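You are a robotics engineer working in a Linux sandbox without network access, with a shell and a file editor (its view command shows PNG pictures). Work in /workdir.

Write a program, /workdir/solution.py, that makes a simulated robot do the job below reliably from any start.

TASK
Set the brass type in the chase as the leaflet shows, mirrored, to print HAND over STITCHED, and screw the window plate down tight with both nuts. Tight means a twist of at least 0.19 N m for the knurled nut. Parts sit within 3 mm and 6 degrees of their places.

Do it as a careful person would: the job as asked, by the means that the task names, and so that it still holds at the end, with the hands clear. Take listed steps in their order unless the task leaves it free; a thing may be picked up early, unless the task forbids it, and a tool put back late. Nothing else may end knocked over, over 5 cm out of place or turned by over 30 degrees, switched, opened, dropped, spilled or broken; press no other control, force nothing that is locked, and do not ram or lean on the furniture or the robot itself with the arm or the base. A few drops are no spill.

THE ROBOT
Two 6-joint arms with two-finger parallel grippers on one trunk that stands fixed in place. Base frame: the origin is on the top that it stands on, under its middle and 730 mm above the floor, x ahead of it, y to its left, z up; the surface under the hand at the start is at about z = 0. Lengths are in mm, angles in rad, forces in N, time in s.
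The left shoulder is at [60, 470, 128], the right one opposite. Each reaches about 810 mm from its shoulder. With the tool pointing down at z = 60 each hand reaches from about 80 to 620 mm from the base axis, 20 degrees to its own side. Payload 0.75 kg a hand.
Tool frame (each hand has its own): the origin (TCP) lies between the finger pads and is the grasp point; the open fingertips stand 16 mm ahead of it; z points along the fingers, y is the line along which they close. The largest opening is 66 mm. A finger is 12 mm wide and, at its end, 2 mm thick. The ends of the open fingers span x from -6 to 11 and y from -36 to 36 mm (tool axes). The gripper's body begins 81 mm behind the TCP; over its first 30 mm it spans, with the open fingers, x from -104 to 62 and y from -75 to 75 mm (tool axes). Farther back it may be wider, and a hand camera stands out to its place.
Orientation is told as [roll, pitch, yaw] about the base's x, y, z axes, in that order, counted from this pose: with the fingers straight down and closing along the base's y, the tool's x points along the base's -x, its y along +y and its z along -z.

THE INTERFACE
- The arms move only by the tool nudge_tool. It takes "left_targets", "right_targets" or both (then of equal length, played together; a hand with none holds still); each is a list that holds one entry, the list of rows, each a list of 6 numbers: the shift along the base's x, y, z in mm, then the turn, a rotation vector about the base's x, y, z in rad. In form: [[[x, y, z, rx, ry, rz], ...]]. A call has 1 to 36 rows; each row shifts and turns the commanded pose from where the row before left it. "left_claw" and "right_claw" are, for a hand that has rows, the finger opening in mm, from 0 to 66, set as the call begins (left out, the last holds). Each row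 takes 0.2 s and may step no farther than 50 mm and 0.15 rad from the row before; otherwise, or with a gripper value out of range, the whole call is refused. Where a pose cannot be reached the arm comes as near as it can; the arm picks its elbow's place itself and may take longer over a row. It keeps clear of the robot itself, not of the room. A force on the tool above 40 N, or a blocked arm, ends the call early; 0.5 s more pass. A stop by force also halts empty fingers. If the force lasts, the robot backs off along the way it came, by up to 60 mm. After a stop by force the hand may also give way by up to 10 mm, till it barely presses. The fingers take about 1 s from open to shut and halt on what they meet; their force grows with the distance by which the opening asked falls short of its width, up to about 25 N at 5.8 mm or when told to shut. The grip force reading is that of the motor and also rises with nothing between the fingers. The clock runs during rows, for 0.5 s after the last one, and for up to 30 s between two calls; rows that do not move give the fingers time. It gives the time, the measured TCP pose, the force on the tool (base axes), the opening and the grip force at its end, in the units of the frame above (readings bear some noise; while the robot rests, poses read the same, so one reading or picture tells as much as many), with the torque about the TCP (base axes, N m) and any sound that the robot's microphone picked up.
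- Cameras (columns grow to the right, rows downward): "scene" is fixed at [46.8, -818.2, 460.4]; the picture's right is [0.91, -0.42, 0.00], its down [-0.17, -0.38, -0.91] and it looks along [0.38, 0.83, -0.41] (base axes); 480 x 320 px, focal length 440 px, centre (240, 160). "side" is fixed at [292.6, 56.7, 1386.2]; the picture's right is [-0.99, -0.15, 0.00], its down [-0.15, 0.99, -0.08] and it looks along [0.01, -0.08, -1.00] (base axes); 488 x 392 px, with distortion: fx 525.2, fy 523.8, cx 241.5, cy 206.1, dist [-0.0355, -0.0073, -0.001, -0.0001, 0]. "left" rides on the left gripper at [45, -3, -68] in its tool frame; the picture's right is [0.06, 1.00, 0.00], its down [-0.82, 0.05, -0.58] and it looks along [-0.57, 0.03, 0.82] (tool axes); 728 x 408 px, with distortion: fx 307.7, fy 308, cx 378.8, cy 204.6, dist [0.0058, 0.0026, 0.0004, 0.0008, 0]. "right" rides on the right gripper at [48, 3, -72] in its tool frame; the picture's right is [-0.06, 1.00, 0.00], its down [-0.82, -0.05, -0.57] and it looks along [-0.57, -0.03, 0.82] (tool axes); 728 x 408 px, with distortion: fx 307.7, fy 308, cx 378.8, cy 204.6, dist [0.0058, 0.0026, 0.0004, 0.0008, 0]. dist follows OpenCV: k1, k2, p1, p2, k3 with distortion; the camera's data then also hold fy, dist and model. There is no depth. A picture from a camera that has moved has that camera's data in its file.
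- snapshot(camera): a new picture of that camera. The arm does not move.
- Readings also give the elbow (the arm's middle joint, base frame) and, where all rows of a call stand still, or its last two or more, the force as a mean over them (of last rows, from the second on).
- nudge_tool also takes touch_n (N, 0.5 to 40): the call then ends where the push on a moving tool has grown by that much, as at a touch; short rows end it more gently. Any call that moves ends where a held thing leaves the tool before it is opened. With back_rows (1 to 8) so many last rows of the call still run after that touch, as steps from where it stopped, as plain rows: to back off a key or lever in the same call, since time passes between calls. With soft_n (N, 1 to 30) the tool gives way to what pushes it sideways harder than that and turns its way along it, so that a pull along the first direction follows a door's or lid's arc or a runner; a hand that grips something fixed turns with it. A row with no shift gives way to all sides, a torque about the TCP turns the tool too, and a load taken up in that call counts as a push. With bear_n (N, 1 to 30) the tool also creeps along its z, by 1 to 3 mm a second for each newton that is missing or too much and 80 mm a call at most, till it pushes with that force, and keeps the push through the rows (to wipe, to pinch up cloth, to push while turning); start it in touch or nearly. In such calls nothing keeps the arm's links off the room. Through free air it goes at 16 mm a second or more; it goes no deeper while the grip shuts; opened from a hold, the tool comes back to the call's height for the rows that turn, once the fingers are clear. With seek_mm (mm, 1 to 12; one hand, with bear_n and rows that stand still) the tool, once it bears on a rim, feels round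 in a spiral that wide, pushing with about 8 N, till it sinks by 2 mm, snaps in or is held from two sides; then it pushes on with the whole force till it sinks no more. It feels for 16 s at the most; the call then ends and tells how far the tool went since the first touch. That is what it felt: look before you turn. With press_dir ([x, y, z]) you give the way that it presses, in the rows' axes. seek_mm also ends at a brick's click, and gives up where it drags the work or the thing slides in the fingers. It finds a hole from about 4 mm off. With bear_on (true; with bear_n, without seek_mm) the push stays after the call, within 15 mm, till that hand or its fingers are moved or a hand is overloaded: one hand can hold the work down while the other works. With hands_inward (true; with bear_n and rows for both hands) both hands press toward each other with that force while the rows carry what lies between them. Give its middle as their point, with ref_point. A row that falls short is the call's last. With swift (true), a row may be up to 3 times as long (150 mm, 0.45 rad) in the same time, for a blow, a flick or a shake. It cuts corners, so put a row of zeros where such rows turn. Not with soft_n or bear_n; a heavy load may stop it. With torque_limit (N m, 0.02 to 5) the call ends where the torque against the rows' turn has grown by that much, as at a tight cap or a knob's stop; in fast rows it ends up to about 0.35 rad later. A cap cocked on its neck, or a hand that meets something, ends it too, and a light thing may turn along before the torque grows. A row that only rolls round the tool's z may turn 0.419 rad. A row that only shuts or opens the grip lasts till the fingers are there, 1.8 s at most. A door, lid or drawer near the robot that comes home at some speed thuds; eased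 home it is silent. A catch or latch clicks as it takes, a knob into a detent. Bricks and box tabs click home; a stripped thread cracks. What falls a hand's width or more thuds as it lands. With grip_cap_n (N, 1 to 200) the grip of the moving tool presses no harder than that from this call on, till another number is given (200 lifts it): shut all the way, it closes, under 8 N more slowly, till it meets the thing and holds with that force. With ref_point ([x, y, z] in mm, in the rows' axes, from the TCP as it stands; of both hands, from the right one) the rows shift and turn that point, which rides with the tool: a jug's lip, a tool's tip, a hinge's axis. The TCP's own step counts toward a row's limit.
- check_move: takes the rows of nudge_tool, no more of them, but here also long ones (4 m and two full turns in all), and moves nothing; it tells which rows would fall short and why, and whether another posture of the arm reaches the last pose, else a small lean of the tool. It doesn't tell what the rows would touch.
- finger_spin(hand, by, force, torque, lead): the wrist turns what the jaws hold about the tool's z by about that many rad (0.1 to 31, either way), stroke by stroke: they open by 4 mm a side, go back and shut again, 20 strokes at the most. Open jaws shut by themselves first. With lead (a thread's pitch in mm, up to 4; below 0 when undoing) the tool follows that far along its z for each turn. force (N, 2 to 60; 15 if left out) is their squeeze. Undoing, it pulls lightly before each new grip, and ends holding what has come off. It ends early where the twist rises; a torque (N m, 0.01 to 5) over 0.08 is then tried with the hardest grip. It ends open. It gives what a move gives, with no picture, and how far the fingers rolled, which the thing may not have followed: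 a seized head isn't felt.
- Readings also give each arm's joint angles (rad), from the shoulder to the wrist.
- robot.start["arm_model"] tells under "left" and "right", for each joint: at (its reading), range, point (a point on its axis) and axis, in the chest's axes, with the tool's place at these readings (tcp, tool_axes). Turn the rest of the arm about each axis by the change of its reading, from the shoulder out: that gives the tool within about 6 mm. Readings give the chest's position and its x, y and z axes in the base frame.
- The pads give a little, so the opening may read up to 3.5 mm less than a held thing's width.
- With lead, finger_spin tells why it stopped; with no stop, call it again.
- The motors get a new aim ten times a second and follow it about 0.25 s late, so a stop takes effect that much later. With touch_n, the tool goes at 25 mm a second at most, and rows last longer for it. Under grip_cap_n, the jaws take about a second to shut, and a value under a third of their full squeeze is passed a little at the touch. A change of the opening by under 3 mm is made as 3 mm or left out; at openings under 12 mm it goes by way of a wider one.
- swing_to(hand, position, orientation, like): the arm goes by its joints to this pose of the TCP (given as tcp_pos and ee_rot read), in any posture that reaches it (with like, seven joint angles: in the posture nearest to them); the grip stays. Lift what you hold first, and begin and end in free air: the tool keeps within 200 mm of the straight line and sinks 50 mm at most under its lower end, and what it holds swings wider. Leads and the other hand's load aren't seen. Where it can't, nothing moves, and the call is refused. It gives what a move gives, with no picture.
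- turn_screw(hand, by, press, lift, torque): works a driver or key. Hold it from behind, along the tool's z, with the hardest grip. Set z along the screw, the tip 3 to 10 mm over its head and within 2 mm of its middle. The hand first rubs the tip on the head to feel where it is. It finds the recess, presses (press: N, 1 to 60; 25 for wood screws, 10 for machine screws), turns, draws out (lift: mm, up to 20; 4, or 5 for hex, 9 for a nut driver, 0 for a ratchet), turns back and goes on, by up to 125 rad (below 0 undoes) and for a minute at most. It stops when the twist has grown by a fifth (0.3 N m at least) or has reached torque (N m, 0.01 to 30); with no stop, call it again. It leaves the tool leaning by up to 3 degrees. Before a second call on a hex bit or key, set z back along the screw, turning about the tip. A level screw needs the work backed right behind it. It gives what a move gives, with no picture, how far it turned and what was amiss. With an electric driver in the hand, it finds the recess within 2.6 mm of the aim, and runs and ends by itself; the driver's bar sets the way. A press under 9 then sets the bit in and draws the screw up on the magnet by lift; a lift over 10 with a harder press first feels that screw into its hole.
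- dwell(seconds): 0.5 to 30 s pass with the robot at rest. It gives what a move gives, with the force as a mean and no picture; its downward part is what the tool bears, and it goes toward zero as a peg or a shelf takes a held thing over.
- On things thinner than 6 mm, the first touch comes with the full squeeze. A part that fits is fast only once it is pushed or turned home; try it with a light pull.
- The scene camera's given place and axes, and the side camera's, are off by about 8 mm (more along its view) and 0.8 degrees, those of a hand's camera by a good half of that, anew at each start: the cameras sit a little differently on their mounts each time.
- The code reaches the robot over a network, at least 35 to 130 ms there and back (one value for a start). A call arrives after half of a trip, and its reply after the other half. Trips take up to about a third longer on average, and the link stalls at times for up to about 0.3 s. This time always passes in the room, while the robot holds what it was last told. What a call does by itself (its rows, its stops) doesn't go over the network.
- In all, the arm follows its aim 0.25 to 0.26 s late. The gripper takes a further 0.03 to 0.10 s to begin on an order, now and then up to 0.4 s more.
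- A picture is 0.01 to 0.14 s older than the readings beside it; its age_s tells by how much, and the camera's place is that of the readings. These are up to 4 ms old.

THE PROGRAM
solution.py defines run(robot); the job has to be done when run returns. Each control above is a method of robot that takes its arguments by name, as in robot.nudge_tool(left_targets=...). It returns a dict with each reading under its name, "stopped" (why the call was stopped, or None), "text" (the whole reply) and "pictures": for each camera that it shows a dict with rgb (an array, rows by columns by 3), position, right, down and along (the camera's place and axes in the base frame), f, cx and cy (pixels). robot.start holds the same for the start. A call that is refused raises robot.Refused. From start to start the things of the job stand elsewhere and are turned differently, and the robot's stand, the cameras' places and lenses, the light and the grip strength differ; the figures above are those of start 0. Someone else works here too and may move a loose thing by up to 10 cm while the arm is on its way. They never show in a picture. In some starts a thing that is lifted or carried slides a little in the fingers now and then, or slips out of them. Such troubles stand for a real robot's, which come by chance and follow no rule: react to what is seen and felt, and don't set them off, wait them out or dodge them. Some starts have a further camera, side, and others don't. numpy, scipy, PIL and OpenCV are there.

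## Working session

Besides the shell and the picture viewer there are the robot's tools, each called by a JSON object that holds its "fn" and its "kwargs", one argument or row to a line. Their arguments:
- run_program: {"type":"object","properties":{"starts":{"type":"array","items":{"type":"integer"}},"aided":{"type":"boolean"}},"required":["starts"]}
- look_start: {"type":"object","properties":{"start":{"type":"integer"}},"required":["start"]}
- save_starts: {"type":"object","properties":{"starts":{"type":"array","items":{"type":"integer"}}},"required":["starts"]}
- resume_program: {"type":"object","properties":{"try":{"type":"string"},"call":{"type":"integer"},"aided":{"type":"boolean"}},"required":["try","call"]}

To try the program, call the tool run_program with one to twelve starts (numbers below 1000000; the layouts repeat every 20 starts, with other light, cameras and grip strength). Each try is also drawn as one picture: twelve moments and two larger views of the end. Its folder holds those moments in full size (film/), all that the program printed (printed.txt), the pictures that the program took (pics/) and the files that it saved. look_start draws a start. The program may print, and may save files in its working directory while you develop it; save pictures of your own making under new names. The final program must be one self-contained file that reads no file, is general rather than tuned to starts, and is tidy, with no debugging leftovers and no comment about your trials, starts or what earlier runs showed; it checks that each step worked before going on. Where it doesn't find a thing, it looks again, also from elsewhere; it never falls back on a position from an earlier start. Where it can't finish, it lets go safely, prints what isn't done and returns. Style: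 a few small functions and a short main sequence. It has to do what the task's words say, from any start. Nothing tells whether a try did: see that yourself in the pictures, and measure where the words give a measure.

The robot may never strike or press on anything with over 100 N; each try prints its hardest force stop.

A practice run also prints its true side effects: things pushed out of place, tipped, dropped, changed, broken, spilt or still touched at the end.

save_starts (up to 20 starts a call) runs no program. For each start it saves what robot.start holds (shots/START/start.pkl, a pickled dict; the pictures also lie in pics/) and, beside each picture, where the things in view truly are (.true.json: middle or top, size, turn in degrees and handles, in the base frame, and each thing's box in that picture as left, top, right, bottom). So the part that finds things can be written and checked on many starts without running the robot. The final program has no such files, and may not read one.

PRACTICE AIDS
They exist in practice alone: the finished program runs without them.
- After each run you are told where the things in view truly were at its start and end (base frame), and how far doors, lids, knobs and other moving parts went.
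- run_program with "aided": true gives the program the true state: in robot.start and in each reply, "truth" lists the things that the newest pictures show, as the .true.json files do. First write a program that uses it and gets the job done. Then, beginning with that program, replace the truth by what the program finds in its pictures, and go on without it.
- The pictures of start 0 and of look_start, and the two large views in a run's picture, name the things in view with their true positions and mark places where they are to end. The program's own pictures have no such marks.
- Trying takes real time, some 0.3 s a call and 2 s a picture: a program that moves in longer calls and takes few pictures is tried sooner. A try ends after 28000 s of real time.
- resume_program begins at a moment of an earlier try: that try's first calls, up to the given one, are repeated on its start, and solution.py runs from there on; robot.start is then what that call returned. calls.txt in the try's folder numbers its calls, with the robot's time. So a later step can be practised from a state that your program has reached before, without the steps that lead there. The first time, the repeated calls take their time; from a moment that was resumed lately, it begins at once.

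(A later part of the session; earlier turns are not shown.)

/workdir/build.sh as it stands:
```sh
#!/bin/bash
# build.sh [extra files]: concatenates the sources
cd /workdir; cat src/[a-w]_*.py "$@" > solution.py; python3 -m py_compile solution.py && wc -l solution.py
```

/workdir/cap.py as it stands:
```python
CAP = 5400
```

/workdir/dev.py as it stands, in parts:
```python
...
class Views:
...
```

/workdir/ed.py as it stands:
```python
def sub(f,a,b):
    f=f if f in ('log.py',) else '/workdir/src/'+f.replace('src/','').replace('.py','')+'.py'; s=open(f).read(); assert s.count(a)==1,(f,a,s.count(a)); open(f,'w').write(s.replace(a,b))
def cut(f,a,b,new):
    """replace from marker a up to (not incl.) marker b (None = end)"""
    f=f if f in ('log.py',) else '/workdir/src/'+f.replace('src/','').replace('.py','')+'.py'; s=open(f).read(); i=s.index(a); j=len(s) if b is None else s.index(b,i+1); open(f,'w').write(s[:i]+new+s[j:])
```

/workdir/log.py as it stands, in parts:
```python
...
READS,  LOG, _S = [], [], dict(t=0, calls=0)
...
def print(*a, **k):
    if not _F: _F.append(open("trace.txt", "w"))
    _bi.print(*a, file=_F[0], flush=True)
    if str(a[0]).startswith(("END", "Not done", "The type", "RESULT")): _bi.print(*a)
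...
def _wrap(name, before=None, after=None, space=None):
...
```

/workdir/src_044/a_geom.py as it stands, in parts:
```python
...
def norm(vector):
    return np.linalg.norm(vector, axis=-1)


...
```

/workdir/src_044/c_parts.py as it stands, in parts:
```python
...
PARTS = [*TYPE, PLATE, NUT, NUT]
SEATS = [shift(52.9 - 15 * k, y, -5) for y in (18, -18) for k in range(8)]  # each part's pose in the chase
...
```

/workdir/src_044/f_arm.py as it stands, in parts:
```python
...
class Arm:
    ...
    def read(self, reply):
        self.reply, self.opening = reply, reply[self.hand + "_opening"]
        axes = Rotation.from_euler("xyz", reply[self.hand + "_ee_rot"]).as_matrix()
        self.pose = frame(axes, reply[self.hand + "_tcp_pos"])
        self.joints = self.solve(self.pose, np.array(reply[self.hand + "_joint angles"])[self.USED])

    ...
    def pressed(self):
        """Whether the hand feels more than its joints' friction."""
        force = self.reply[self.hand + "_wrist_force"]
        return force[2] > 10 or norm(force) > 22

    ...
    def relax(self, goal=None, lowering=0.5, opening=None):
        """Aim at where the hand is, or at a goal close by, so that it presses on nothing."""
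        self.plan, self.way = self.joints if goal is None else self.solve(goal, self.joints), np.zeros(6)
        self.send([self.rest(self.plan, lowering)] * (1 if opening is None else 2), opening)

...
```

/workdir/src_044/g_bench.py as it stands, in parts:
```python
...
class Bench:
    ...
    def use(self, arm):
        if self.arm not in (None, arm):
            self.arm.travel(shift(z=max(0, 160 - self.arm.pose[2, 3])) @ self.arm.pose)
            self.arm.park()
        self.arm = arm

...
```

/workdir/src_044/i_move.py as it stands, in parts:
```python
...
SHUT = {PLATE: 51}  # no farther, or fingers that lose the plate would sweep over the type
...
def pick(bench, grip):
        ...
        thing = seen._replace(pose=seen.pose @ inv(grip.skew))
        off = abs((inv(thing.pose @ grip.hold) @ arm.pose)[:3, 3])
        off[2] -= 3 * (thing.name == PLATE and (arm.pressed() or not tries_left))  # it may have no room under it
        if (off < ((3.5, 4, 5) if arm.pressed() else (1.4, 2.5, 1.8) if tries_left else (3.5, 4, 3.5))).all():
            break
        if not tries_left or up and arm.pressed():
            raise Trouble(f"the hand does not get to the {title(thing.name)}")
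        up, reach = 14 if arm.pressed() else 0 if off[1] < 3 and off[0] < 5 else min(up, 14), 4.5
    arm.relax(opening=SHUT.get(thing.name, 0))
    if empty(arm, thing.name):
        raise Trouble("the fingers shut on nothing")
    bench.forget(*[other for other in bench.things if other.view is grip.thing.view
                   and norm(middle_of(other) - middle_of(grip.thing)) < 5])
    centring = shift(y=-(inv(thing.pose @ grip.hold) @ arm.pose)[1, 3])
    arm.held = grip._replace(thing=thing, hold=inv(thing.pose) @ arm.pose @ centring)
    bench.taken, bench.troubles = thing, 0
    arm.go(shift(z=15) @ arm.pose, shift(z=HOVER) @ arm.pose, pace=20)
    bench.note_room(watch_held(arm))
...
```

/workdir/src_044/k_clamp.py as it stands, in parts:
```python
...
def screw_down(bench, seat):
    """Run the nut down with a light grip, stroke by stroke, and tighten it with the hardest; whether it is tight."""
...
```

```bash
cd /workdir && ./py rd.py 044_start44 931 946; ./py rd.py 044_start44 966 976; cat src/f_arm.py; grep -n "obstacles" -A28 src/g_bench.py | head -80
```

```text
931.0 l push p [291. 473.  74.] z [-0.12  0.52  0.85] x [-0.11  0.84 -0.53] j [-0.47 -0.19  2.45  0.61  1.12  0.9 ] aim- [ 1 -2  1] F [0 0 2] M [-0.   0.1 -0. ] op 50
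933.8 l push p [276. 452.  35.] z [-0.02  0.53  0.85] x [-0.14  0.84 -0.53] j [-0.39 -0.08  2.52  0.62  1.02  0.91] aim- [ 1 -2  0] F [1 0 2] M [-0.   0.1 -0.1] op 29
935.4 l push p [278. 436.  10.] z [-0.04  0.52  0.85] x [-0.12  0.85 -0.52] j [-0.32 -0.02  2.57  0.72  0.88  0.83] aim- [ 0 -4 -2] F [-10  14  28] M [ 0.  -0.2  0.1] op 27
936.6 l push p [277. 439.  20.] z [-0.08  0.5   0.86] x [-0.11  0.85 -0.51] j [-0.33 -0.09  2.59  0.71  0.88  0.85] aim- [2 1 6] F [ 4  0 -3] M [ 0.1 -0.1  0. ] op 29
937.6 l push p [278. 439.  22.] z [-0.08  0.5   0.86] x [-0.12  0.85 -0.51] j [-0.33 -0.09  2.58  0.7   0.89  0.86] aim- [6 2 8] F [-1  0 -4] M [ 0.1 -0.1  0.1] op 29
939.2 l push p [279. 435.  11.] z [-0.09  0.49  0.87] x [-0.11  0.86 -0.5 ] j [-0.3  -0.06  2.6   0.74  0.83  0.83] aim- [ 0 -3 -2] F [-8  9 20] M [-0.2  0.4 -0.2] op 30
940.2 l relax p [278. 433.  11.] z [-0.09  0.5   0.86] x [-0.12  0.85 -0.51] j [-0.3  -0.06  2.6   0.75  0.83  0.83] aim- [4 3 3] F [ 5 -1  3] M [-0.  -0.1  0.1] op 25
942.4 l regain p [273. 434. 103.] z [-0.05  0.5   0.87] x [-0.11  0.86 -0.5 ] j [-0.3  -0.34  2.46  0.56  1.2   1.14] aim- [ 5 -1  7] F [ 0 -1 -3] M [ 0.1 -0.1  0. ] op 35
943.3 l regain p [274. 435. 104.] z [-0.06  0.5   0.87] x [-0.11  0.86 -0.5 ] j [-0.31 -0.35  2.45  0.56  1.2   1.14] aim- [ 5 -1  6] F [0 1 0] M [-0.   0.1 -0. ] op 35
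966.6 l push p [293. 464.  77.] z [-0.11  0.51  0.85] x [-0.09  0.85 -0.52] j [-0.43 -0.21  2.45  0.61  1.11  0.92] aim- [ 1 -1  0] F [1 0 2] M [-0.1  0.1 -0.1] op 50
969.7 l push p [272. 449.  35.] z [-0.08  0.52  0.85] x [-0.12  0.84 -0.53] j [-0.4  -0.13  2.57  0.67  0.97  0.86] aim- [-1 -2 -1] F [0 1 3] M [-0.   0.1 -0. ] op 29
971.3 l push p [273. 432.  11.] z [-0.07  0.51  0.86] x [-0.11  0.85 -0.51] j [-0.31 -0.06  2.61  0.74  0.85  0.82] aim- [-1 -4 -3] F [-5  8 19] M [-0.1  0.4 -0.3] op 29
972.4 l relax p [270. 432.  11.] z [-0.06  0.51  0.86] x [-0.11  0.85 -0.51] j [-0.31 -0.06  2.61  0.73  0.86  0.83] aim- [7 2 3] F [-1 -2  0] M [ 0. -0.  0.] op 25
974.6 l regain p [269. 430. 103.] z [-0.05  0.52  0.86] x [-0.12  0.85 -0.52] j [-0.31 -0.35  2.47  0.57  1.21  1.14] aim- [1 1 7] F [ 0 -1 -3] M [ 0.  -0.1  0.1] op 35
975.7 l regain p [269. 431. 104.] z [-0.05  0.51  0.86] x [-0.12  0.85 -0.52] j [-0.31 -0.35  2.47  0.57  1.21  1.14] aim- [1 1 6] F [0 1 0] M [-0.1  0.1 -0.1] op 35


# ---------------------------------------------------------------- the arms

TRAVEL = 110  # the height at which the hands move about
FULL = 200  # the cap that leaves the grip its full force


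class Arm:
    """One arm. Its poses are the hand's: level when the fingers point down, x away from the camera, z up."""

    USED = [0, 1, 3, 4, 5, 6]

    def __init__(self, robot, hand):
        self.robot, self.hand, self.side = robot, hand, 1 if hand == "left" else -1
        model = robot.start["arm_model"][hand]
        chest = frame(np.transpose(robot.start["chest axes"]), robot.start["chest position"])
        self.at, self.ranges = np.array(model["at"])[self.USED], np.array(model["range"])[self.USED]
        self.points = apply(chest, model["point"])[self.USED]
        self.axes = unit(np.array(model["axis"])[self.USED] @ chest[:3, :3].T)
        self.home = chest @ frame(rot(rotvec(np.transpose(model["tool_axes"]))), model["tcp"]) @ turn(Y * PI)
        self.read(robot.start)
        self.mount = self.given_mount = inv(self.pose) @ camera_pose(robot.start["pictures"][hand])
        self.aim, self.plan, self.way, self.held = self.pose, self.joints, np.zeros(6), None

    def read(self, reply):
        self.reply, self.opening = reply, reply[self.hand + "_opening"]
        axes = Rotation.from_euler("xyz", reply[self.hand + "_ee_rot"]).as_matrix()
        self.pose = frame(axes, reply[self.hand + "_tcp_pos"])
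        self.joints = self.solve(self.pose, np.array(reply[self.hand + "_joint angles"])[self.USED])

    def forward(self, joints):
        """The hand's pose at these joint angles, and its Jacobian."""
        pose, axes, points = np.eye(4), [], []
        for axis, point, angle in zip(self.axes, self.points, joints - self.at):
            axes.append(pose[:3, :3] @ axis)
            points.append(apply(pose, point))
            spin = rot(axis * angle)
            pose = pose @ frame(spin, point - spin @ point)
        pose = pose @ self.home
        return pose, np.c_[np.cross(axes, pose[:3, 3] - points), axes].T

    def solve(self, pose, near=None):
        """Joint angles for the pose: close to those given, or else with the elbow up and the wrist unwound."""
        if near is None:
            out = pose[:2, 3] + 200 * pose[:2, 2] - self.points[0, :2]
            bearing, first = (np.arctan2(v[1], v[0]) for v in (out, self.home[:2, 3] - self.points[0, :2]))
            near = np.array([self.at[0] + (bearing - first) * self.axes[0, 2], 0.3, 1.2, 0, 1.6, 0])
            reached, jacobian = self.forward(near)
            near[5] = wrap(heading(pose) - heading(reached)) * np.sign(jacobian[5, 5])
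        joints, weights = np.array(near, float), np.array([1, 1, 1, 200, 200, 200])
        for _ in range(30):
            reached, jacobian = self.forward(joints)
            error, jacobian = between(reached, pose) * weights, jacobian * weights[:, None]
            if norm(error) < 0.002:
                break
            step = np.linalg.solve(jacobian.T @ jacobian + (4 + 120 * min(norm(error), 40)) * np.eye(6), jacobian.T @ error)
            joints += step * min(1, 0.4 / abs(step).max())
        return joints

    def winding(self, pose=None):
        """The last joint's angle, now or at a pose, counted anticlockwise about the hand's z."""
        return (self.joints if pose is None else self.solve(pose))[5] * np.sign(self.axes[5] @ self.home[:3, 2])

    def strain(self, poses):
        """How awkward each pose is for the arm: 0 if it is easy, without end if it is near a joint's limit."""
        upper, fore, hand = norm(np.diff([*self.points[[1, 2, 4]], self.home[:3, 3]], axis=0))
        wrist = poses[..., :3, 3] + hand * poses[..., :3, 2] - self.points[1]
        bend = np.arccos(np.clip((norm(wrist) ** 2 - upper ** 2 - fore ** 2) / (2 * upper * fore), -1, 1))
        slope = (np.arcsin(unit(wrist)[..., 2]) - bend / 2)[..., None]
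        forearm = np.einsum("...i,...ij", unit(wrist * (1, 1, 0)) * np.cos(slope) + Z * np.sin(slope), poses[..., :3, :3])
        roll, pitch = abs(np.arctan2(forearm[..., 1], forearm[..., 0])), np.arccos(-forearm[..., 2])
        easy = (bend > 0.3) & (bend < 2.7) & (slope[..., 0] + bend > 0.27) & (pitch < 2.1) & (roll < 2.8)
        return np.where(easy, 0.6 * np.maximum(0.75 - bend, 0) + np.maximum(bend - 2.3, 0) + 0.02 * roll ** 2, np.inf)

    def reaches(self, *goals):
        """Whether the hand gets to these poses without meeting the robot; None while the other arm is in the way."""
        if min(norm(apply(goals[-1], [0 * Z, 150 * Z])[:, :2] - post).min() for post in (self.points[1, :2], 0)) > 260:
            return True
        poses = [self.aim, *[self.forward(joints)[0] for joints in self.route(self.joints, goals[0], 45)][3::4], *goals]
        rows = [between(a, b).tolist() for a, b in zip(poses, poses[1:])]
        text = self.robot.check_move(**{self.hand + "_targets": [rows]})["text"]
        short = text.split("(")[0].replace(",", " ").split()
        return None if "other arm" in text else all(str(len(rows) - k) not in short for k in range(len(goals)))

    def lag(self, joints, way):
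        """How far friction and weight leave each joint behind its aim when it moves that way."""
        reach = abs(self.forward(joints)[1][2, 1])
        return np.where(way > 0, [4, 0, 3, 3, 4, 4], [-3, -0.095 * reach, -17, -3, -5, -4]) / 1000

    def route(self, joints, goal, pace):
        """Joint angles along a straight line to the goal, the wrist turning the way that it has room for."""
        start, end = self.forward(joints)[0], self.solve(goal)
        count = int(max(norm(goal[:3, 3] - start[:3, 3]) / pace, abs(end - joints)[3:].max() / 0.14)) + 1
        for share in np.arange(1, count + 1) / count:
            blend = joints + share * (end - joints)
            place = start[:3, 3] + share * (goal[:3, 3] - start[:3, 3])
            yield self.solve(frame(self.forward(blend)[0][:3, :3], place), blend)

    def push(self, *goals, pace=10, opening=None):
        """Go on from the last goal, whether or not something has held the hand back."""
        lag, aims = self.solve(self.aim, self.plan) - self.plan, []
        for goal in goals:
            for joints in list(self.route(self.plan, goal, pace)):
                step = joints - self.plan
                way = np.where(abs(step) > 0.001, np.sign(step), self.way)
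                fresh = (way != self.way) | (abs(step) > 0.02)
                lag = np.where(fresh, self.lag(joints, way), lag)
                if not aims and (fresh & (abs(step) < 0.02))[1:3].any():
                    aims.append(self.forward(self.plan + lag)[0])
                aims.append(self.forward(joints + lag)[0])
                self.plan, self.way = joints, way
        self.send(aims, opening)

    def go(self, *goals, pace=45, opening=None):
        """Move through free air from where the hand is."""
        if norm(between(self.aim, self.pose)[3:]) > 0.35:
            self.swing(self.rest(self.joints), self.joints)
        self.plan = self.joints
        self.push(*goals, pace=pace, opening=opening)

    def travel(self, goal, opening=None):
        """Go over the top of everything, and make the aim known again if the arm has fallen short."""
        high = [shift(z=TRAVEL - pose[2, 3]) @ pose for pose in (self.pose, goal) if pose[2, 3] < TRAVEL - 15]
        self.go(*(high if norm(goal[:2, 3] - self.pose[:2, 3]) > 20 else []), goal, goal, opening=opening)
        if norm(between(self.pose, goal) * [1, 1, 1, 200, 200, 200]) > 20:
            self.swing(goal)

    def pressed(self):
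        """Whether the hand feels more than its joints' friction."""
        force = self.reply[self.hand + "_wrist_force"]
        return force[2] > 10 or norm(force) > 22

    def settle(self, goal, within=1.0, tries=4):
        for _ in range(tries):
            if self.pressed() or norm(between(self.pose, goal) * [1, 1, 0.6, 40, 40, 70]) < within:
                break
            self.go(goal)

    def take_up_sag(self, goal):
        """Shift the aim by what the resting hand has drifted from the goal."""
        sag = goal[:3, 3] - self.pose[:3, 3]
        if norm(sag) > 2:
            self.send([shift(*sag) @ self.aim] * 2)

    def rest(self, joints, lowering=0.5):
        """The aim that leaves the joints at these angles, with no urge to creep."""
        return self.forward(joints + lowering * self.lag(joints, 1) + (1 - lowering) * self.lag(joints, -1))[0]

    def relax(self, goal=None, lowering=0.5, opening=None):
        """Aim at where the hand is, or at a goal close by, so that it presses on nothing."""
        self.plan, self.way = self.joints if goal is None else self.solve(goal, self.joints), np.zeros(6)
        self.send([self.rest(self.plan, lowering)] * (1 if opening is None else 2), opening)

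    def send(self, aims, opening=None, **options):
        rows = []
        for aim in aims:
            step = between(self.aim, aim)
            count = int(max(norm(step[:3]) / 49, norm(step[3:]) / 0.148)) + 1
            rows += [(step / count).tolist()] * count
            self.aim = aim
        claw = {} if opening is None else {self.hand + "_claw": min(opening, 66)}
        for first in range(0, len(rows), 36):
            self.read(self.robot.nudge_tool(**{self.hand + "_targets": [rows[first:first + 36]]}, **claw, **options))
            if self.reply["stopped"]:
                self.aim = self.pose
                raise Trouble(self.reply["stopped"])
        if "out of reach" in self.reply["text"]:
            self.swing(self.rest(self.joints), self.joints)

    def grip(self, opening, **options):
        self.send([self.aim] * 2, opening, **options)

    def roll(self, angle, pace=0.41, **options):
        """Turn the last joint alone; why it was stopped, if it was."""
        count = int(abs(angle) / pace) + 1
        rows = [[0, 0, 0, *(self.aim[:3, 2] * angle / count).tolist()]] * count
        self.read(self.robot.nudge_tool(**{self.hand + "_targets": [rows]}, **options))
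        self.aim, stopped = self.aim @ turn(Z * angle), self.reply["stopped"]
        if stopped:
            self.aim = self.pose
            self.swing(self.rest(self.joints), self.joints)
        return stopped or ""

    def swing(self, goal, near=None):
        """Go by the joints, which also makes the aim known again."""
        angles, joints = Rotation.from_matrix(goal[:3, :3]).as_euler("xyz").tolist(), self.solve(goal, near)
        like = np.insert(joints, 2, 0).tolist()
        self.read(self.robot.swing_to(hand=self.hand, position=goal[:3, 3].tolist(), orientation=angles, like=like))
        self.plan, self.way, self.aim = joints, np.zeros(6), goal

    def view(self, picture):
        return View(picture, camera_pose(picture) @ inv(self.given_mount), self.mount)

    def look(self):
        return self.view(self.robot.snapshot(camera=self.hand)["pictures"][self.hand]).hide_fingers(self.opening)

    def park(self):
        self.swing(upright(230, 380 * self.side, 250, 0))

    def calibrate(self):
        """Find where the camera truly sits, from the start's picture and from the parking place."""
        first = find_mount(self.view(self.robot.start["pictures"][self.hand]), self.opening)
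        self.park()
        second = find_mount(self.view(self.robot.snapshot(camera=self.hand)["pictures"][self.hand]), self.opening)
        self.mount = max(first, second, key=lambda result: result[1])[0]
145:    def obstacles(self, thing):
146-        """Boxes that the hand keeps clear of when it goes for the thing: the pose and half the size of each."""
147-        posts = [(0, 0, 43, 38), (0, 0, 22, 110)]  # the robot's mast and the bases of its arms: place, radius, height
148-        posts += [(*arm.points[1, :2], *size) for arm in self.arms for size in ((100, 13), (62, 160))]
149-        boxes = [(upright(x, y, 0, k * PI / 4), (r, 0.41 * r, height)) for x, y, r, height in posts for k in range(4)]
150-        leaflet = upright(self.far_edge() + 33, 0, 0, -PI / 2) @ turn(X * 1.06) @ shift(0, 150, -40)
151-        boxes += [(leaflet, (225, 160, 40)), (self.chase @ shift(z=-8), (118, 38, 8))]
152-        boxes += [(self.chase @ seat @ shift(z=12), (7.5, 7, 12)) for seat in SEATS[:min(self.count, len(TYPE))]]
153-        boxes += [(self.chase @ shift(x, 0, 6), (3, 3, 7)) for x in (-STUD, STUD)]
154-        for other in self.things:
155-            if other.name == PLATE != thing.name or norm(middle_of(other)[:2] - middle_of(thing)[:2]) > 10:
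156-                size = {NUT: (13, 13, 4.5), PLATE: (113, 29, 2)}.get(other.name, (7.2, 9, 12))
157-                boxes.append((frame(other.pose[:3, :3], middle_of(other)), size))
158-        return boxes
159-
160-
161-def above_table(thing):
162-    """The thing drawn nearer along the line of sight, if it seems to lie deeper than the table's top."""
163-    ray = thing.view.eye - middle_of(thing)
164-    return thing._replace(pose=shift(*ray / ray[2] * max(0, -3 - corners(thing)[:, 2].min())) @ thing.pose)
165-
166-
167-def apart(a, b):
168-    """How unlikely it is that two sightings are of the same thing."""
169-    return norm(middle_of(a)[:2] - middle_of(b)[:2]) + 29 * (a.name != b.name)
170-
171-
172-def worth(thing):
173-    """How far a sighting is to be trusted."""
```

View /workdir/runs/044_start44/film/08_896s.png

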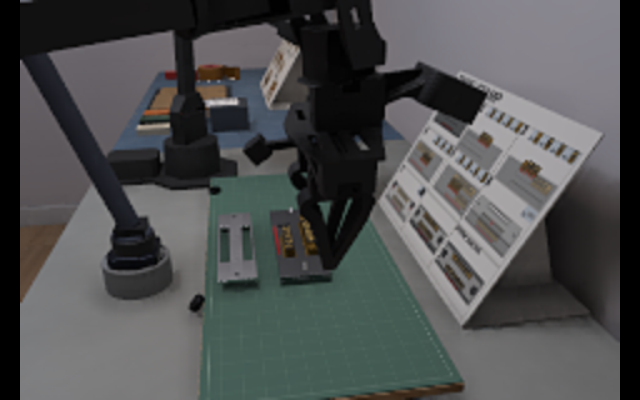

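```bash
cd /workdir && for s in 47 48; do echo "#### $s"; grep -n -B7 -A4 "TROUBLE [^N]" runs/044_start$s/trace.txt | cut -c1-165; done
```

```text
#### 47
109-    v116 [-5.6 -2.3  9.2 -7.   0.2 -0. ] q 0.89 0.84/404 C [251.5  48.9  35.5 -87.4] F [ 4 -6 -1]
110-    v117 [ 1.1  0.5 -0.2 -0.7 -0.3 -0.2] q 0.95 0.78/359 C [252.   49.5  34.1 -87.2] F [ 4 -4 -1]
111-    v118 None q 0.00 0.91/603 C [248.4  50.4  34.7 -87.5] F [ 0  1 -3]
112-   IN PLACE True [ 0.7  0.  -0.5 -0.  -0.7  0.2] q 0.88/106
113-== _ 7  t=475 view 119 real 738 cpu 74
114-  sight v119 _ [ 217 -129   25  167] 0.90 -> _ [ 223 -116   20  173] 0.97
115-  pick left skew 0.0 cost 0.76 direct 1 lean None op 28 x [ 8.6 -1.1  5. ] z [-5.   0.6  8.7]
116:   TROUBLE the hand does not get to the blank
117-  sight v126 _ [ 223 -116   20  173] 0.97 -> _ [ 216 -128   30  168] 0.92
118-  pick right skew 0.0 cost 0.80 direct 1 lean None op 28 x [-9.   1.9  3.9] z [ 3.8 -0.9  9.2]
119-   held v130 op 13.0 off [-1.6  0.1  0.6  0.1  0.2  0. ]
120-    v131 [-19.6  -9.4  39.3  -6.5   0.6   3.4] q 0.76 0.99/105 C [249.1  39.2  36.4 -90.6] F [-4 -9 -2]
--
220-  sight v233 nut [103 275  37 119] 1.00 -> nut [111 282  18  -2] 1.01
221-  sight v234 nut [111 282  18  -2] 1.01 -> nut [109 278  22 122] 0.99
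222-  sight v235 nut [109 278  22 122] 0.99 -> nut [113 282  22  56] 0.90
223-  pick left skew 0.0 cost 0.70 direct 1 lean None op 40 x [-8.3  5.6 -0.5] z [0.6 1.7 9.8]
224-   held v239 op 23.8 off [-0.2 -0.5 -1.   1.7 -0.1  0.9]
225-    v240 [ 1.3  5.8 39.9  1.2 -3.2 89.6] q 0.79 0.83/298 C [243.3  50.8  35.9 -87.8] F [-4 10 -2]
226-    v241 [ 6.5  2.  14.6 -2.3  2.1 89.4] q 0.80 0.72/215 C [245.5  50.7  34.9 -88.2] F [ 3 -9  1]
227:   TROUBLE stopped in row 2 (left hand): the force on the tool passed its limit at 40 N (the readings are from after the stop); the commanded pose is now the mea
228:   TROUBLE stopped in row 5 (left hand): the held thing left the tool; the commanded pose is now the measured one
229-  sight v242 nut [250 -52  15   1] 0.00 -> nut [246 -59  47   4] 0.92
230-    v243 None q 0.00 0.62/356 C [249.6  42.1  33.3 -92.2] F [-3 -3 -1]
231-    v244 None q 0.00 0.63/382 C [249.2  41.9  33.  -92.2] F [-1 -1  0]
232-    v245 None q 0.00 0.70/243 C [252.1  41.9  33.3 -92.5] F [0 0 0]
--
279-  ASIDE v278 nut~0.0 [260 220  28 -90] 1.00
280-  sight v279 nut~0.0 [260 220  28 -90] 1.00 -> nut~-0.0 [255 203  38 -13] 1.00
281-  pick left skew 0.0 cost 1.64 direct 1 lean None op 35 x [ 8.5 -0.3 -5.3] z [ 5.3 -0.2  8.5]
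282-   held v282 op 24.8 off [-1.3  0.1 -1.8  0.3  1.7 -0.2]
283-  ASIDE v283 nut [340 120  19 121] 1.00
284-  sight v284 nut [340 120  19 121] 1.00 -> nut [335 119  20 176] 0.99
285-  pick left skew 0.0 cost 0.28 direct 1 lean None op 40 x [-1.2 -9.8  1.6] z [-2.5  1.9  9.5]
286:   TROUBLE the fingers shut on nothing
287-  sight v288 nut [335 119  20 176] 0.99 -> nut [353 120  17  -2] 1.01
288-  pick left skew 0.0 cost 0.37 direct 1 lean None op 40 x [ 8.4 -5.3 -0.8] z [ 0.9 -0.2 10. ]
289-   held v293 op 25.0 off [-0.4 -0.1 -0.6 -0.  -0.2 -0.4]
290-    v294 [ -7.4  -0.1  43.6   1.8   2.2 -88.6] q 0.80 0.86/219 C [250.   51.4  32.  -88.1] F [ 3 -3 -1]
#### 48
215-    v228 [  0.4  -0.2  11.2  -0.4   0.1 -90.3] q 0.62 0.65/152 C [246.1  29.4  27.2 -86. ] F [-4 -6 -1]
216-    v229 [  1.3   1.3   6.8   0.4   0.4 -89.9] q 0.69 0.70/168 C [246.1  29.7  27.3 -85.9] F [1 2 9]
217-    v230 [ -1.5   2.1   6.9   0.1   0.7 -89.9] q 0.62 0.73/185 C [245.7  29.7  27.2 -85.9] F [-3 -6  1]
218-    v231 [  0.1  -0.7   6.   -0.    0.6 -89.8] q 0.66 0.69/158 C [246.2  29.9  27.1 -86. ] F [ 6 10 -1]
219-    v232 None q 0.00 0.71/194 C [246.   30.   27.1 -86. ] F [1 1 0]
220-   NUT v232 h 6.3 -> 6.2 fit [ 0.3 -0.   6.1 -0.3  0.8 -0. ] q 0.84/109 hand [ 0.9 -1.4 19.7 -0.4  0.6  0.3]
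221-     ROLL STOP screw_down -5.85 j6 -0.54 op 0.0 stopped in row 7 (right hand): the held thing left the tool; the comma
222:   TROUBLE the nut has slipped from the fingers
223-    v233 None q 0.00 0.74/390 C [244.6  39.8  26.7 -86.9] F [ 0 -3 -2]
224-    v234 None q 0.00 0.72/357 C [244.5  39.5  26.8 -86.8] F [-1  0 -1]
225-    v235 None q 0.00 0.66/194 C [245.6  40.4  26.7 -86.6] F [1 2 3]
226-    v236 None q 0.00 0.71/174 C [245.8  41.1  26.8 -86.4] F [1 1 2]
227-   NUT v236 h 6.3 -> 6.6 fit [ 0.1  0.4  6.5 -0.2  0.5 -0. ] q 0.79/97 hand [ 1.5 -0.  20.7 -0.1  0.2 -0. ]
228-     ROLL STOP screw_down -5.85 j6 -0.88 op 0.0 stopped in row 7 (right hand): the torque grew by the amount asked; th
229:   TROUBLE the nut has slipped from the fingers
230-    v237 None q 0.00 0.78/468 C [244.9  48.9  26.6 -86.6] F [-2 -4 -1]
231-    v238 None q 0.00 0.76/464 C [245.   48.7  26.6 -86.6] F [2 3 1]
232-    v239 None q 0.00 0.68/161 C [246.7  50.4  26.9 -85.9] F [-2 -5  0]
233-    v240 None q 0.00 0.68/228 C [246.6  50.3  27.2 -86.5] F [-2 -6 -1]
--
254-    v249 None q 0.00 0.63/155 C [246.3  50.   27.1 -85.8] F [1 1 0]
255-   NUT v249 h 2.0 -> 0.8 fit [ 0.4  0.1  0.8 -0.2  1.  -0. ] q 0.83/112 hand [ 1.9 -0.4 15.1 -0.1  0.3 -0.2]
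256-     TIGHTEN 0.31 True op 24.4 0.25:0.02 -0.05:0.02 -0.35:0.07 -0.65:0.09 -0.94:0.20 -1.00:0.26 -1.06:0.33 -1.11:0.33
257-== nut 18  t=1009 view 250 real 1643 cpu 103
258-  sight v250 nut [ 340    0   20 -120] 1.00 -> nut [345   2  18  -5] 0.99
259-  pick left skew 0.0 cost 0.43 direct 1 lean None op 40 x [-5.7 -8.2 -0.1] z [-0.6  0.3 10. ]
260-   held v253 op 24.0 off [-0.8 -0.1  0.3  0.1 -0.7  0.2]
261:   TROUBLE the chase is not where it was
262-  FIND CHASE
263-    v256 [ -4.1  10.9  43.4   0.6   0.7 -88.5] q 0.76 0.86/413 C [237.1  57.4  27.3 -93.8] F [ 3 -4 -1]
264-    v257 [ -2.6   2.   10.8  -0.7  -0.1 -89.4] q 0.74 0.80/334 C [234.8  55.5  28.2 -94. ] F [0 0 1]
265-    v258 [ -0.6   1.   10.8  -0.    0.3 -90.1] q 0.78 0.81/383 C [234.9  55.2  28.1 -94. ] F [ 3 -5 -2]
```

```bash
cd /workdir && ./py - <<'E'
from dev import *
V=Views('044_start47')
for i in range(239,244): print(i,V.L[i]['t'],V.L[i]['hand'][:3,3],V.L[i]['hand'][:3,2])
t=V.L[240]['t']
import os
os.system(f'./py rd.py 044_start47 {t-1} {t+14}')
E
cat src/j_set.py; ./py v2.py 044_start47 "range(239,245)" 3 300 0.62
```

```text
926.7 l push p [260. -52.  96.] z [ 0.05 -0.03  1.  ] x [ 1.    0.05 -0.05] j [1.19 0.88 0.62 0.04 1.69 1.24] aim- [ 0  0 12] F [-4 10 -2] M [-0.1 -0.  -0. ] op 24
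928.6 l push p [253. -53.  76.] z [ 0.09 -0.04  0.99] x [ 1.    0.03 -0.09] j [1.19 0.89 0.66 0.08 1.65 1.23] aim- [-1  1  7] F [ 0 -3  2] M [0.1 0.  0. ] op 24
929.4 l push p [252. -54.  72.] z [ 0.1  -0.04  0.99] x [ 0.99  0.04 -0.1 ] j [1.19 0.9  0.66 0.08 1.65 1.23] aim- [ 1  0 10] F [-3  6  0] M [ 0.1  0.  -0. ] op 24
930.4 l push p [254. -56.  72.] z [ 0.09 -0.02  1.  ] x [ 0.99  0.04 -0.09] j [1.19 0.9  0.66 0.08 1.64 1.23] aim- [ 1  1 24] F [ 3 -9  1] M [0.1 0.1 0. ] op 24
931.4 l push p [252. -52.  67.] z [ 0.04 -0.03  1.  ] x [ 1.    0.03 -0.04] j [1.21 0.85 0.76 0.03 1.57 1.24] aim- [-1 -1 31] F [  4 -11   2] M [0.1 0.1 0. ] op 24
932.2 l push p [253. -54.  76.] z [ 0.04 -0.01  1.  ] x [ 1.    0.03 -0.04] j [1.21 0.84 0.77 0.03 1.56 1.24] aim- [-1 -1 32] F [ 4 -8  0] M [0. 0. 0.] op 24
933.4 l push p [252. -51.  64.] z [ 0.05 -0.03  1.  ] x [ 1.    0.03 -0.04] j [1.21 0.85 0.78 0.03 1.56 1.23] aim- [-1  6  0] F [ 1 -2  2] M [-0.1 -0.   0. ] op 24
935.6 l regain p [250. -51. 105.] z [ 0.06 -0.04  1.  ] x [ 1.    0.03 -0.05] j [1.21 0.87 0.6  0.04 1.73 1.24] aim- [2 1 5] F [-4  7 -2] M [-0.1 -0.1 -0. ] op 0
937.6 l regain p [251. -51. 130.] z [ 0.05 -0.03  1.  ] x [ 1.    0.02 -0.05] j [1.21 0.88 0.5  0.04 1.81 1.24] aim- [-1  0 -5] F [-3  9 -2] M [-0.2 -0.  -0. ] op 23
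938.4 l regain p [251. -51. 130.] z [ 0.05 -0.03  1.  ] x [ 1.    0.03 -0.05] j [1.21 0.89 0.49 0.03 1.81 1.24] aim- [-1  0 -5] F [ 2 -4  1] M [ 0.1  0.1 -0. ] op 23
940.1 l push p [251. -50. 156.] z [ 0.04 -0.02  1.  ] x [ 1.    0.02 -0.04] j [1.21 0.94 0.29 0.03 1.95 1.24] aim- [-1 -2  8] F [-2  5 -1] M [-0.1 -0.1 -0. ] op 23
239 920.4 [114.36 271.12  98.08] [ 0.07 -0.01  1.  ]
240 926.7 [259.86 -51.7   95.6 ] [ 0.05 -0.03  1.  ]
241 930.4 [254.32 -56.14  72.28] [ 0.09 -0.03  1.  ]
242 945.7 [245.15 -57.01  89.83] [0.01 0.01 1.  ]
243 951.4 [250.81 -57.09 104.95] [0.04 0.   1.  ]


# ---------------------------------------------------------------- setting the parts

def watch_chase(bench, reach, others=()):
    """Bring the chase's pose and the hold up to date from one picture."""
    arm, shape = bench.arm, CHASES[bench.count]
    view = watch_held(arm, [(shape, bench.chase)] * (reach < 12)) if arm.held else arm.look()
    others = [(HELD[arm.held.thing.name], arm.held.thing.pose)] if arm.held else others
    for wider in (reach, max(reach, 12), 33)[:1 + 2 * (reach < 33)]:
        pose, share, count = locate(view, shape, bench.chase, wider, others)
        agrees = wider == 33 and norm(pose[:3, 3] - bench.chase[:3, 3]) < 5
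        if share > (0.42 if agrees else 0.5) and count > 60:
            bench.chase = pose
            return view
    raise ChaseLost("the chase is not where it was")


def offset(bench, seat, pose):
    """How far a pose is from the seat: along and about the seat's axes."""
    return between(np.eye(4), inv(bench.chase @ seat) @ pose)


def over(bench, seat, x, y, z, tilt=0.0, dip=0.0, yaw=0.0):
    """The hand's pose with the held part this far from its seat, its far edge tilted down and its left end dipped."""
    return bench.chase @ seat @ upright(x, y, z, yaw) @ turn([-tilt, -dip, 0]) @ bench.arm.held.hold


def approach(bench, seat, place):
    bench.arm.travel(over(bench, seat, *place))
    watch_chase(bench, 33)


def hover(bench, seat, place, within):
    """Bring the held part to a place just over its seat, by sight."""
    arm, blocked = bench.arm, 0
    for reach in (8, 2, 2, 2, 2):
        arm.go(over(bench, seat, *place), pace=12)
        arm.settle(over(bench, seat, *place), min(within), 2)
        blocked += offset(bench, seat, arm.pose @ inv(arm.held.hold))[2] > place[2] + 7
        if blocked == 2:
            raise Trouble("something lies in the way")
        watch_chase(bench, reach)
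        if (abs(offset(bench, seat, arm.held.thing.pose)[:3] - place[:3]) < within).all():
            break


def set_block(bench, seat):
    """Lower the block with one edge of its foot first, sweep it into the corner of the slot, then stand it straight."""
    arm, name = bench.arm, PARTS[bench.count]
    approach(bench, seat, (-9, -3, 46, 0.12))
    arm.go(over(bench, seat, -9, -3, 34, 0.12), over(bench, seat, -8, -3, 18, 0.12), pace=12)
    for firm in (0, 1.5, 3):
        hover(bench, seat, (-5.5, -3, 10.5, 0.12), (2.5, 2, 4.5))
        if not fit_to_set(name, arm.held.hold, 2.5):
            break
        arm.go(over(bench, seat, -5, -3, 3, 0.12), pace=4)
        steps = [(2 + firm, -3, 2.5, 0.12), (1 + firm, -3, 0, 0.12), (1 + firm, 3 + firm, -1, 0.12), (1 + firm, 0.5, -1.5)]
        for farther in (3, 4.5, 0):
            for step in steps:
                arm.push(over(bench, seat, *step), pace=3)
            watch_chase(bench, 2)
            off = offset(bench, seat, arm.held.thing.pose)
            if off[0] > -1.3 or off[2] > 2.6:
                break
            steps = [(farther + firm, 0, -0.5)]
        if (abs(off) < (2.5, 1.5, 2.6, .06, .1, .08)).all():
            let_go(arm, 23)
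            return True
        arm.go(shift(z=12) @ arm.pose, pace=6)
    return False
```

View /workdir/view/a.png

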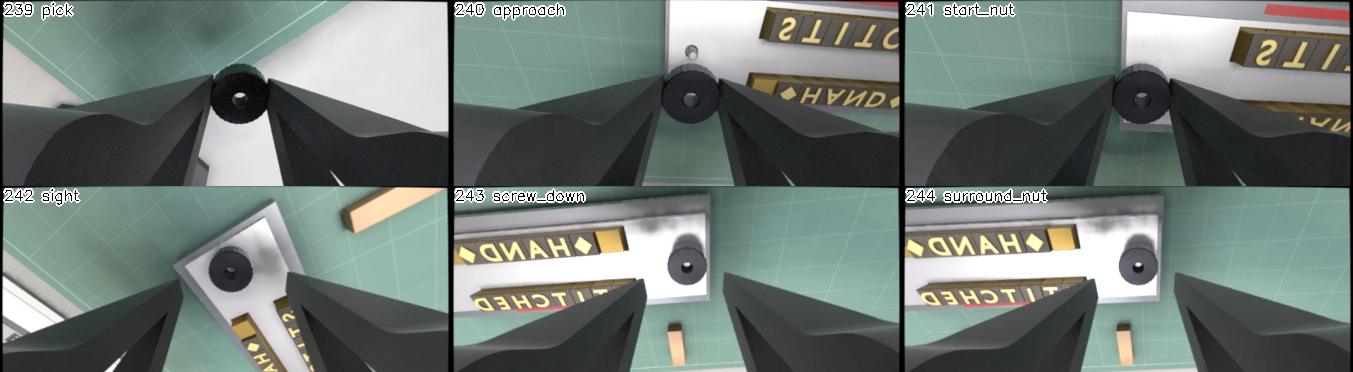

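```bash
cd /workdir && cat > st1.py <<'E'
from dev import *
import re
rows=[]
for d in sorted(glob.glob('runs/035_*')+glob.glob('runs/044_*')):
    L=pickle.load(open(d+'/log.pkl','rb')); R=pickle.load(open(d+'/reads.pkl','rb')); T=np.array([r[0] for r in R])
    tr=open(d+'/trace.txt').read().split('\n== ')
    for c in (17,18):
        ls=[l for l in L if l['count']==c and l['tag']=='start_nut']
        if not ls: continue
        k=np.searchsorted(T,ls[-1]['t']); j=R[k][2]
        seg=[s for s in tr if s.startswith(f'nut {c}')][0]
        ns=len([l for l in L if l['count']==c and l['tag']=='surround_nut'])
        rows.append((j[2],d[5:],c,ls[-1]['h'],len(ls),ns,[t[:28] for t in re.findall('TROUBLE (.*)',seg) if t!='None']))
for r in sorted(rows): print('%.2f'%r[0],*r[1:])
E
./py st1.py; grep -n "SEATS\b\|CHASES" src/c_parts.py
```

```text
0.66 044_start47 17 left 1 14 ['stopped in row 2 (left hand)', 'stopped in row 5 (left hand)']
1.05 035_start16 18 left 10 20 []
1.18 044_start40 18 left 3 14 []
1.18 035_start16 17 right 4 16 ['the nut is not on its stud', 'the nut has slipped from the']
1.29 035_start14 17 right 9 10 []
1.47 035_start33 17 right 9 20 []
1.50 035_start27 17 right 12 15 ['stopped in row 2 (left hand)', 'stopped in row 5 (left hand)']
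1.50 035_start15 18 right 2 15 []
1.50 044_start45 17 right 3 11 []
1.50 044_start44 17 right 11 9 []
1.51 035_start4 17 right 3 19 ['the nut has slipped from the', 'the nut has slipped from the']
1.51 044_start42 17 right 8 16 ['the open fingers have met so']
1.53 044_start49 17 right 3 8 []
1.53 044_start48 17 right 13 16 ['the nut has slipped from the', 'the nut has slipped from the']
1.54 035_start6 17 right 6 11 []
1.54 044_start46 17 right 2 16 []
1.55 035_start32 18 right 10 16 ['the nut is not where it was']
1.56 035_start5 17 right 3 10 []
1.56 035_start15 17 left 2 13 []
1.56 044_start50 17 right 6 13 []
1.58 035_start18 17 right 4 18 []
1.61 044_start41 18 left 3 18 []
1.61 044_start43 18 left 3 11 []
1.64 044_start41 17 right 3 9 []
1.64 044_start43 17 right 2 9 []
1.66 035_start32 17 left 2 12 []
1.66 035_start14 18 left 2 13 []
1.71 044_start40 17 right 5 16 []
1.73 044_start51 18 left 3 15 []
1.73 044_start51 17 right 7 13 []
1.74 035_start31 18 left 3 13 []
1.77 035_start31 17 right 7 12 ['the nut is not where it was', 'the nut has slipped from the']
1.86 035_start18 18 left 3 13 []
1.87 044_start44 18 left 3 10 []
1.88 035_start6 18 left 3 11 []
1.88 044_start50 18 left 2 11 []
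1.90 035_start27 18 left 8 15 []
1.90 044_start46 18 left 3 12 []
1.91 044_start42 18 left 3 12 []
1.91 035_start33 18 left 3 12 ['the nut has slipped from the']
1.93 044_start47 18 left 13 23 ['the fingers shut on nothing']
1.93 035_start5 18 left 7 16 []
1.93 044_start45 18 left 8 16 ['the nut is not where it was', 'the hand does not get to the']
1.94 044_start49 18 left 3 12 []
1.94 035_start4 18 left 3 12 []
1.97 044_start48 18 left 3 14 ['the chase is not where it wa']
29:SEATS = [shift(52.9 - 15 * k, y, -5) for y in (18, -18) for k in range(8)]  # each part's pose in the chase
30:SEATS += [shift(z=2.7), shift(STUD, 0, 10.7), shift(-STUD, 0, 10.7)]
54:    for name, seat in zip(PARTS[:count], SEATS):
108:CHASES = [chase_shape(count) for count in range(len(PARTS) + 1)]
```

```bash
cd /workdir && cat > /tmp/e.py <<'E'
from ed import *
sub('i_move','''    arm.relax(opening=SHUT.get(thing.name, 0))
''','''    if arm.pressed():  # fingers that bear on the table cannot shut
        arm.relax(lowering=0.1)
    arm.relax(opening=SHUT.get(thing.name, 0))
''')
E
./py /tmp/e.py; cat > x11.py <<'E'
_retire = retire
def retire(bench):
    if bench.count == len(PARTS):
        try:
            print("== recheck first nut")
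            seat = SEATS[17]
            bench.use(min(bench.arms, key=lambda a: norm(a.points[1, :2] - (bench.chase @ seat)[:2, 3])))
            bench.count, bench.strokes, bench.twists = 17, 8, []
            _S["seat"] = seat
            def _t(r, a, tw):
                return "RESULT recheck " + " ".join("%.2f" % t for t in tw)
            _wrap("tighten", None, _t)
            screw_down(bench, seat)
        except Exception as e:
            print("RESULT recheck failed", repr(e))
        bench.count = len(PARTS)
    _retire(bench)
E
./build.sh log.py cap.py x11.py
```

```text
1867 solution.py
```

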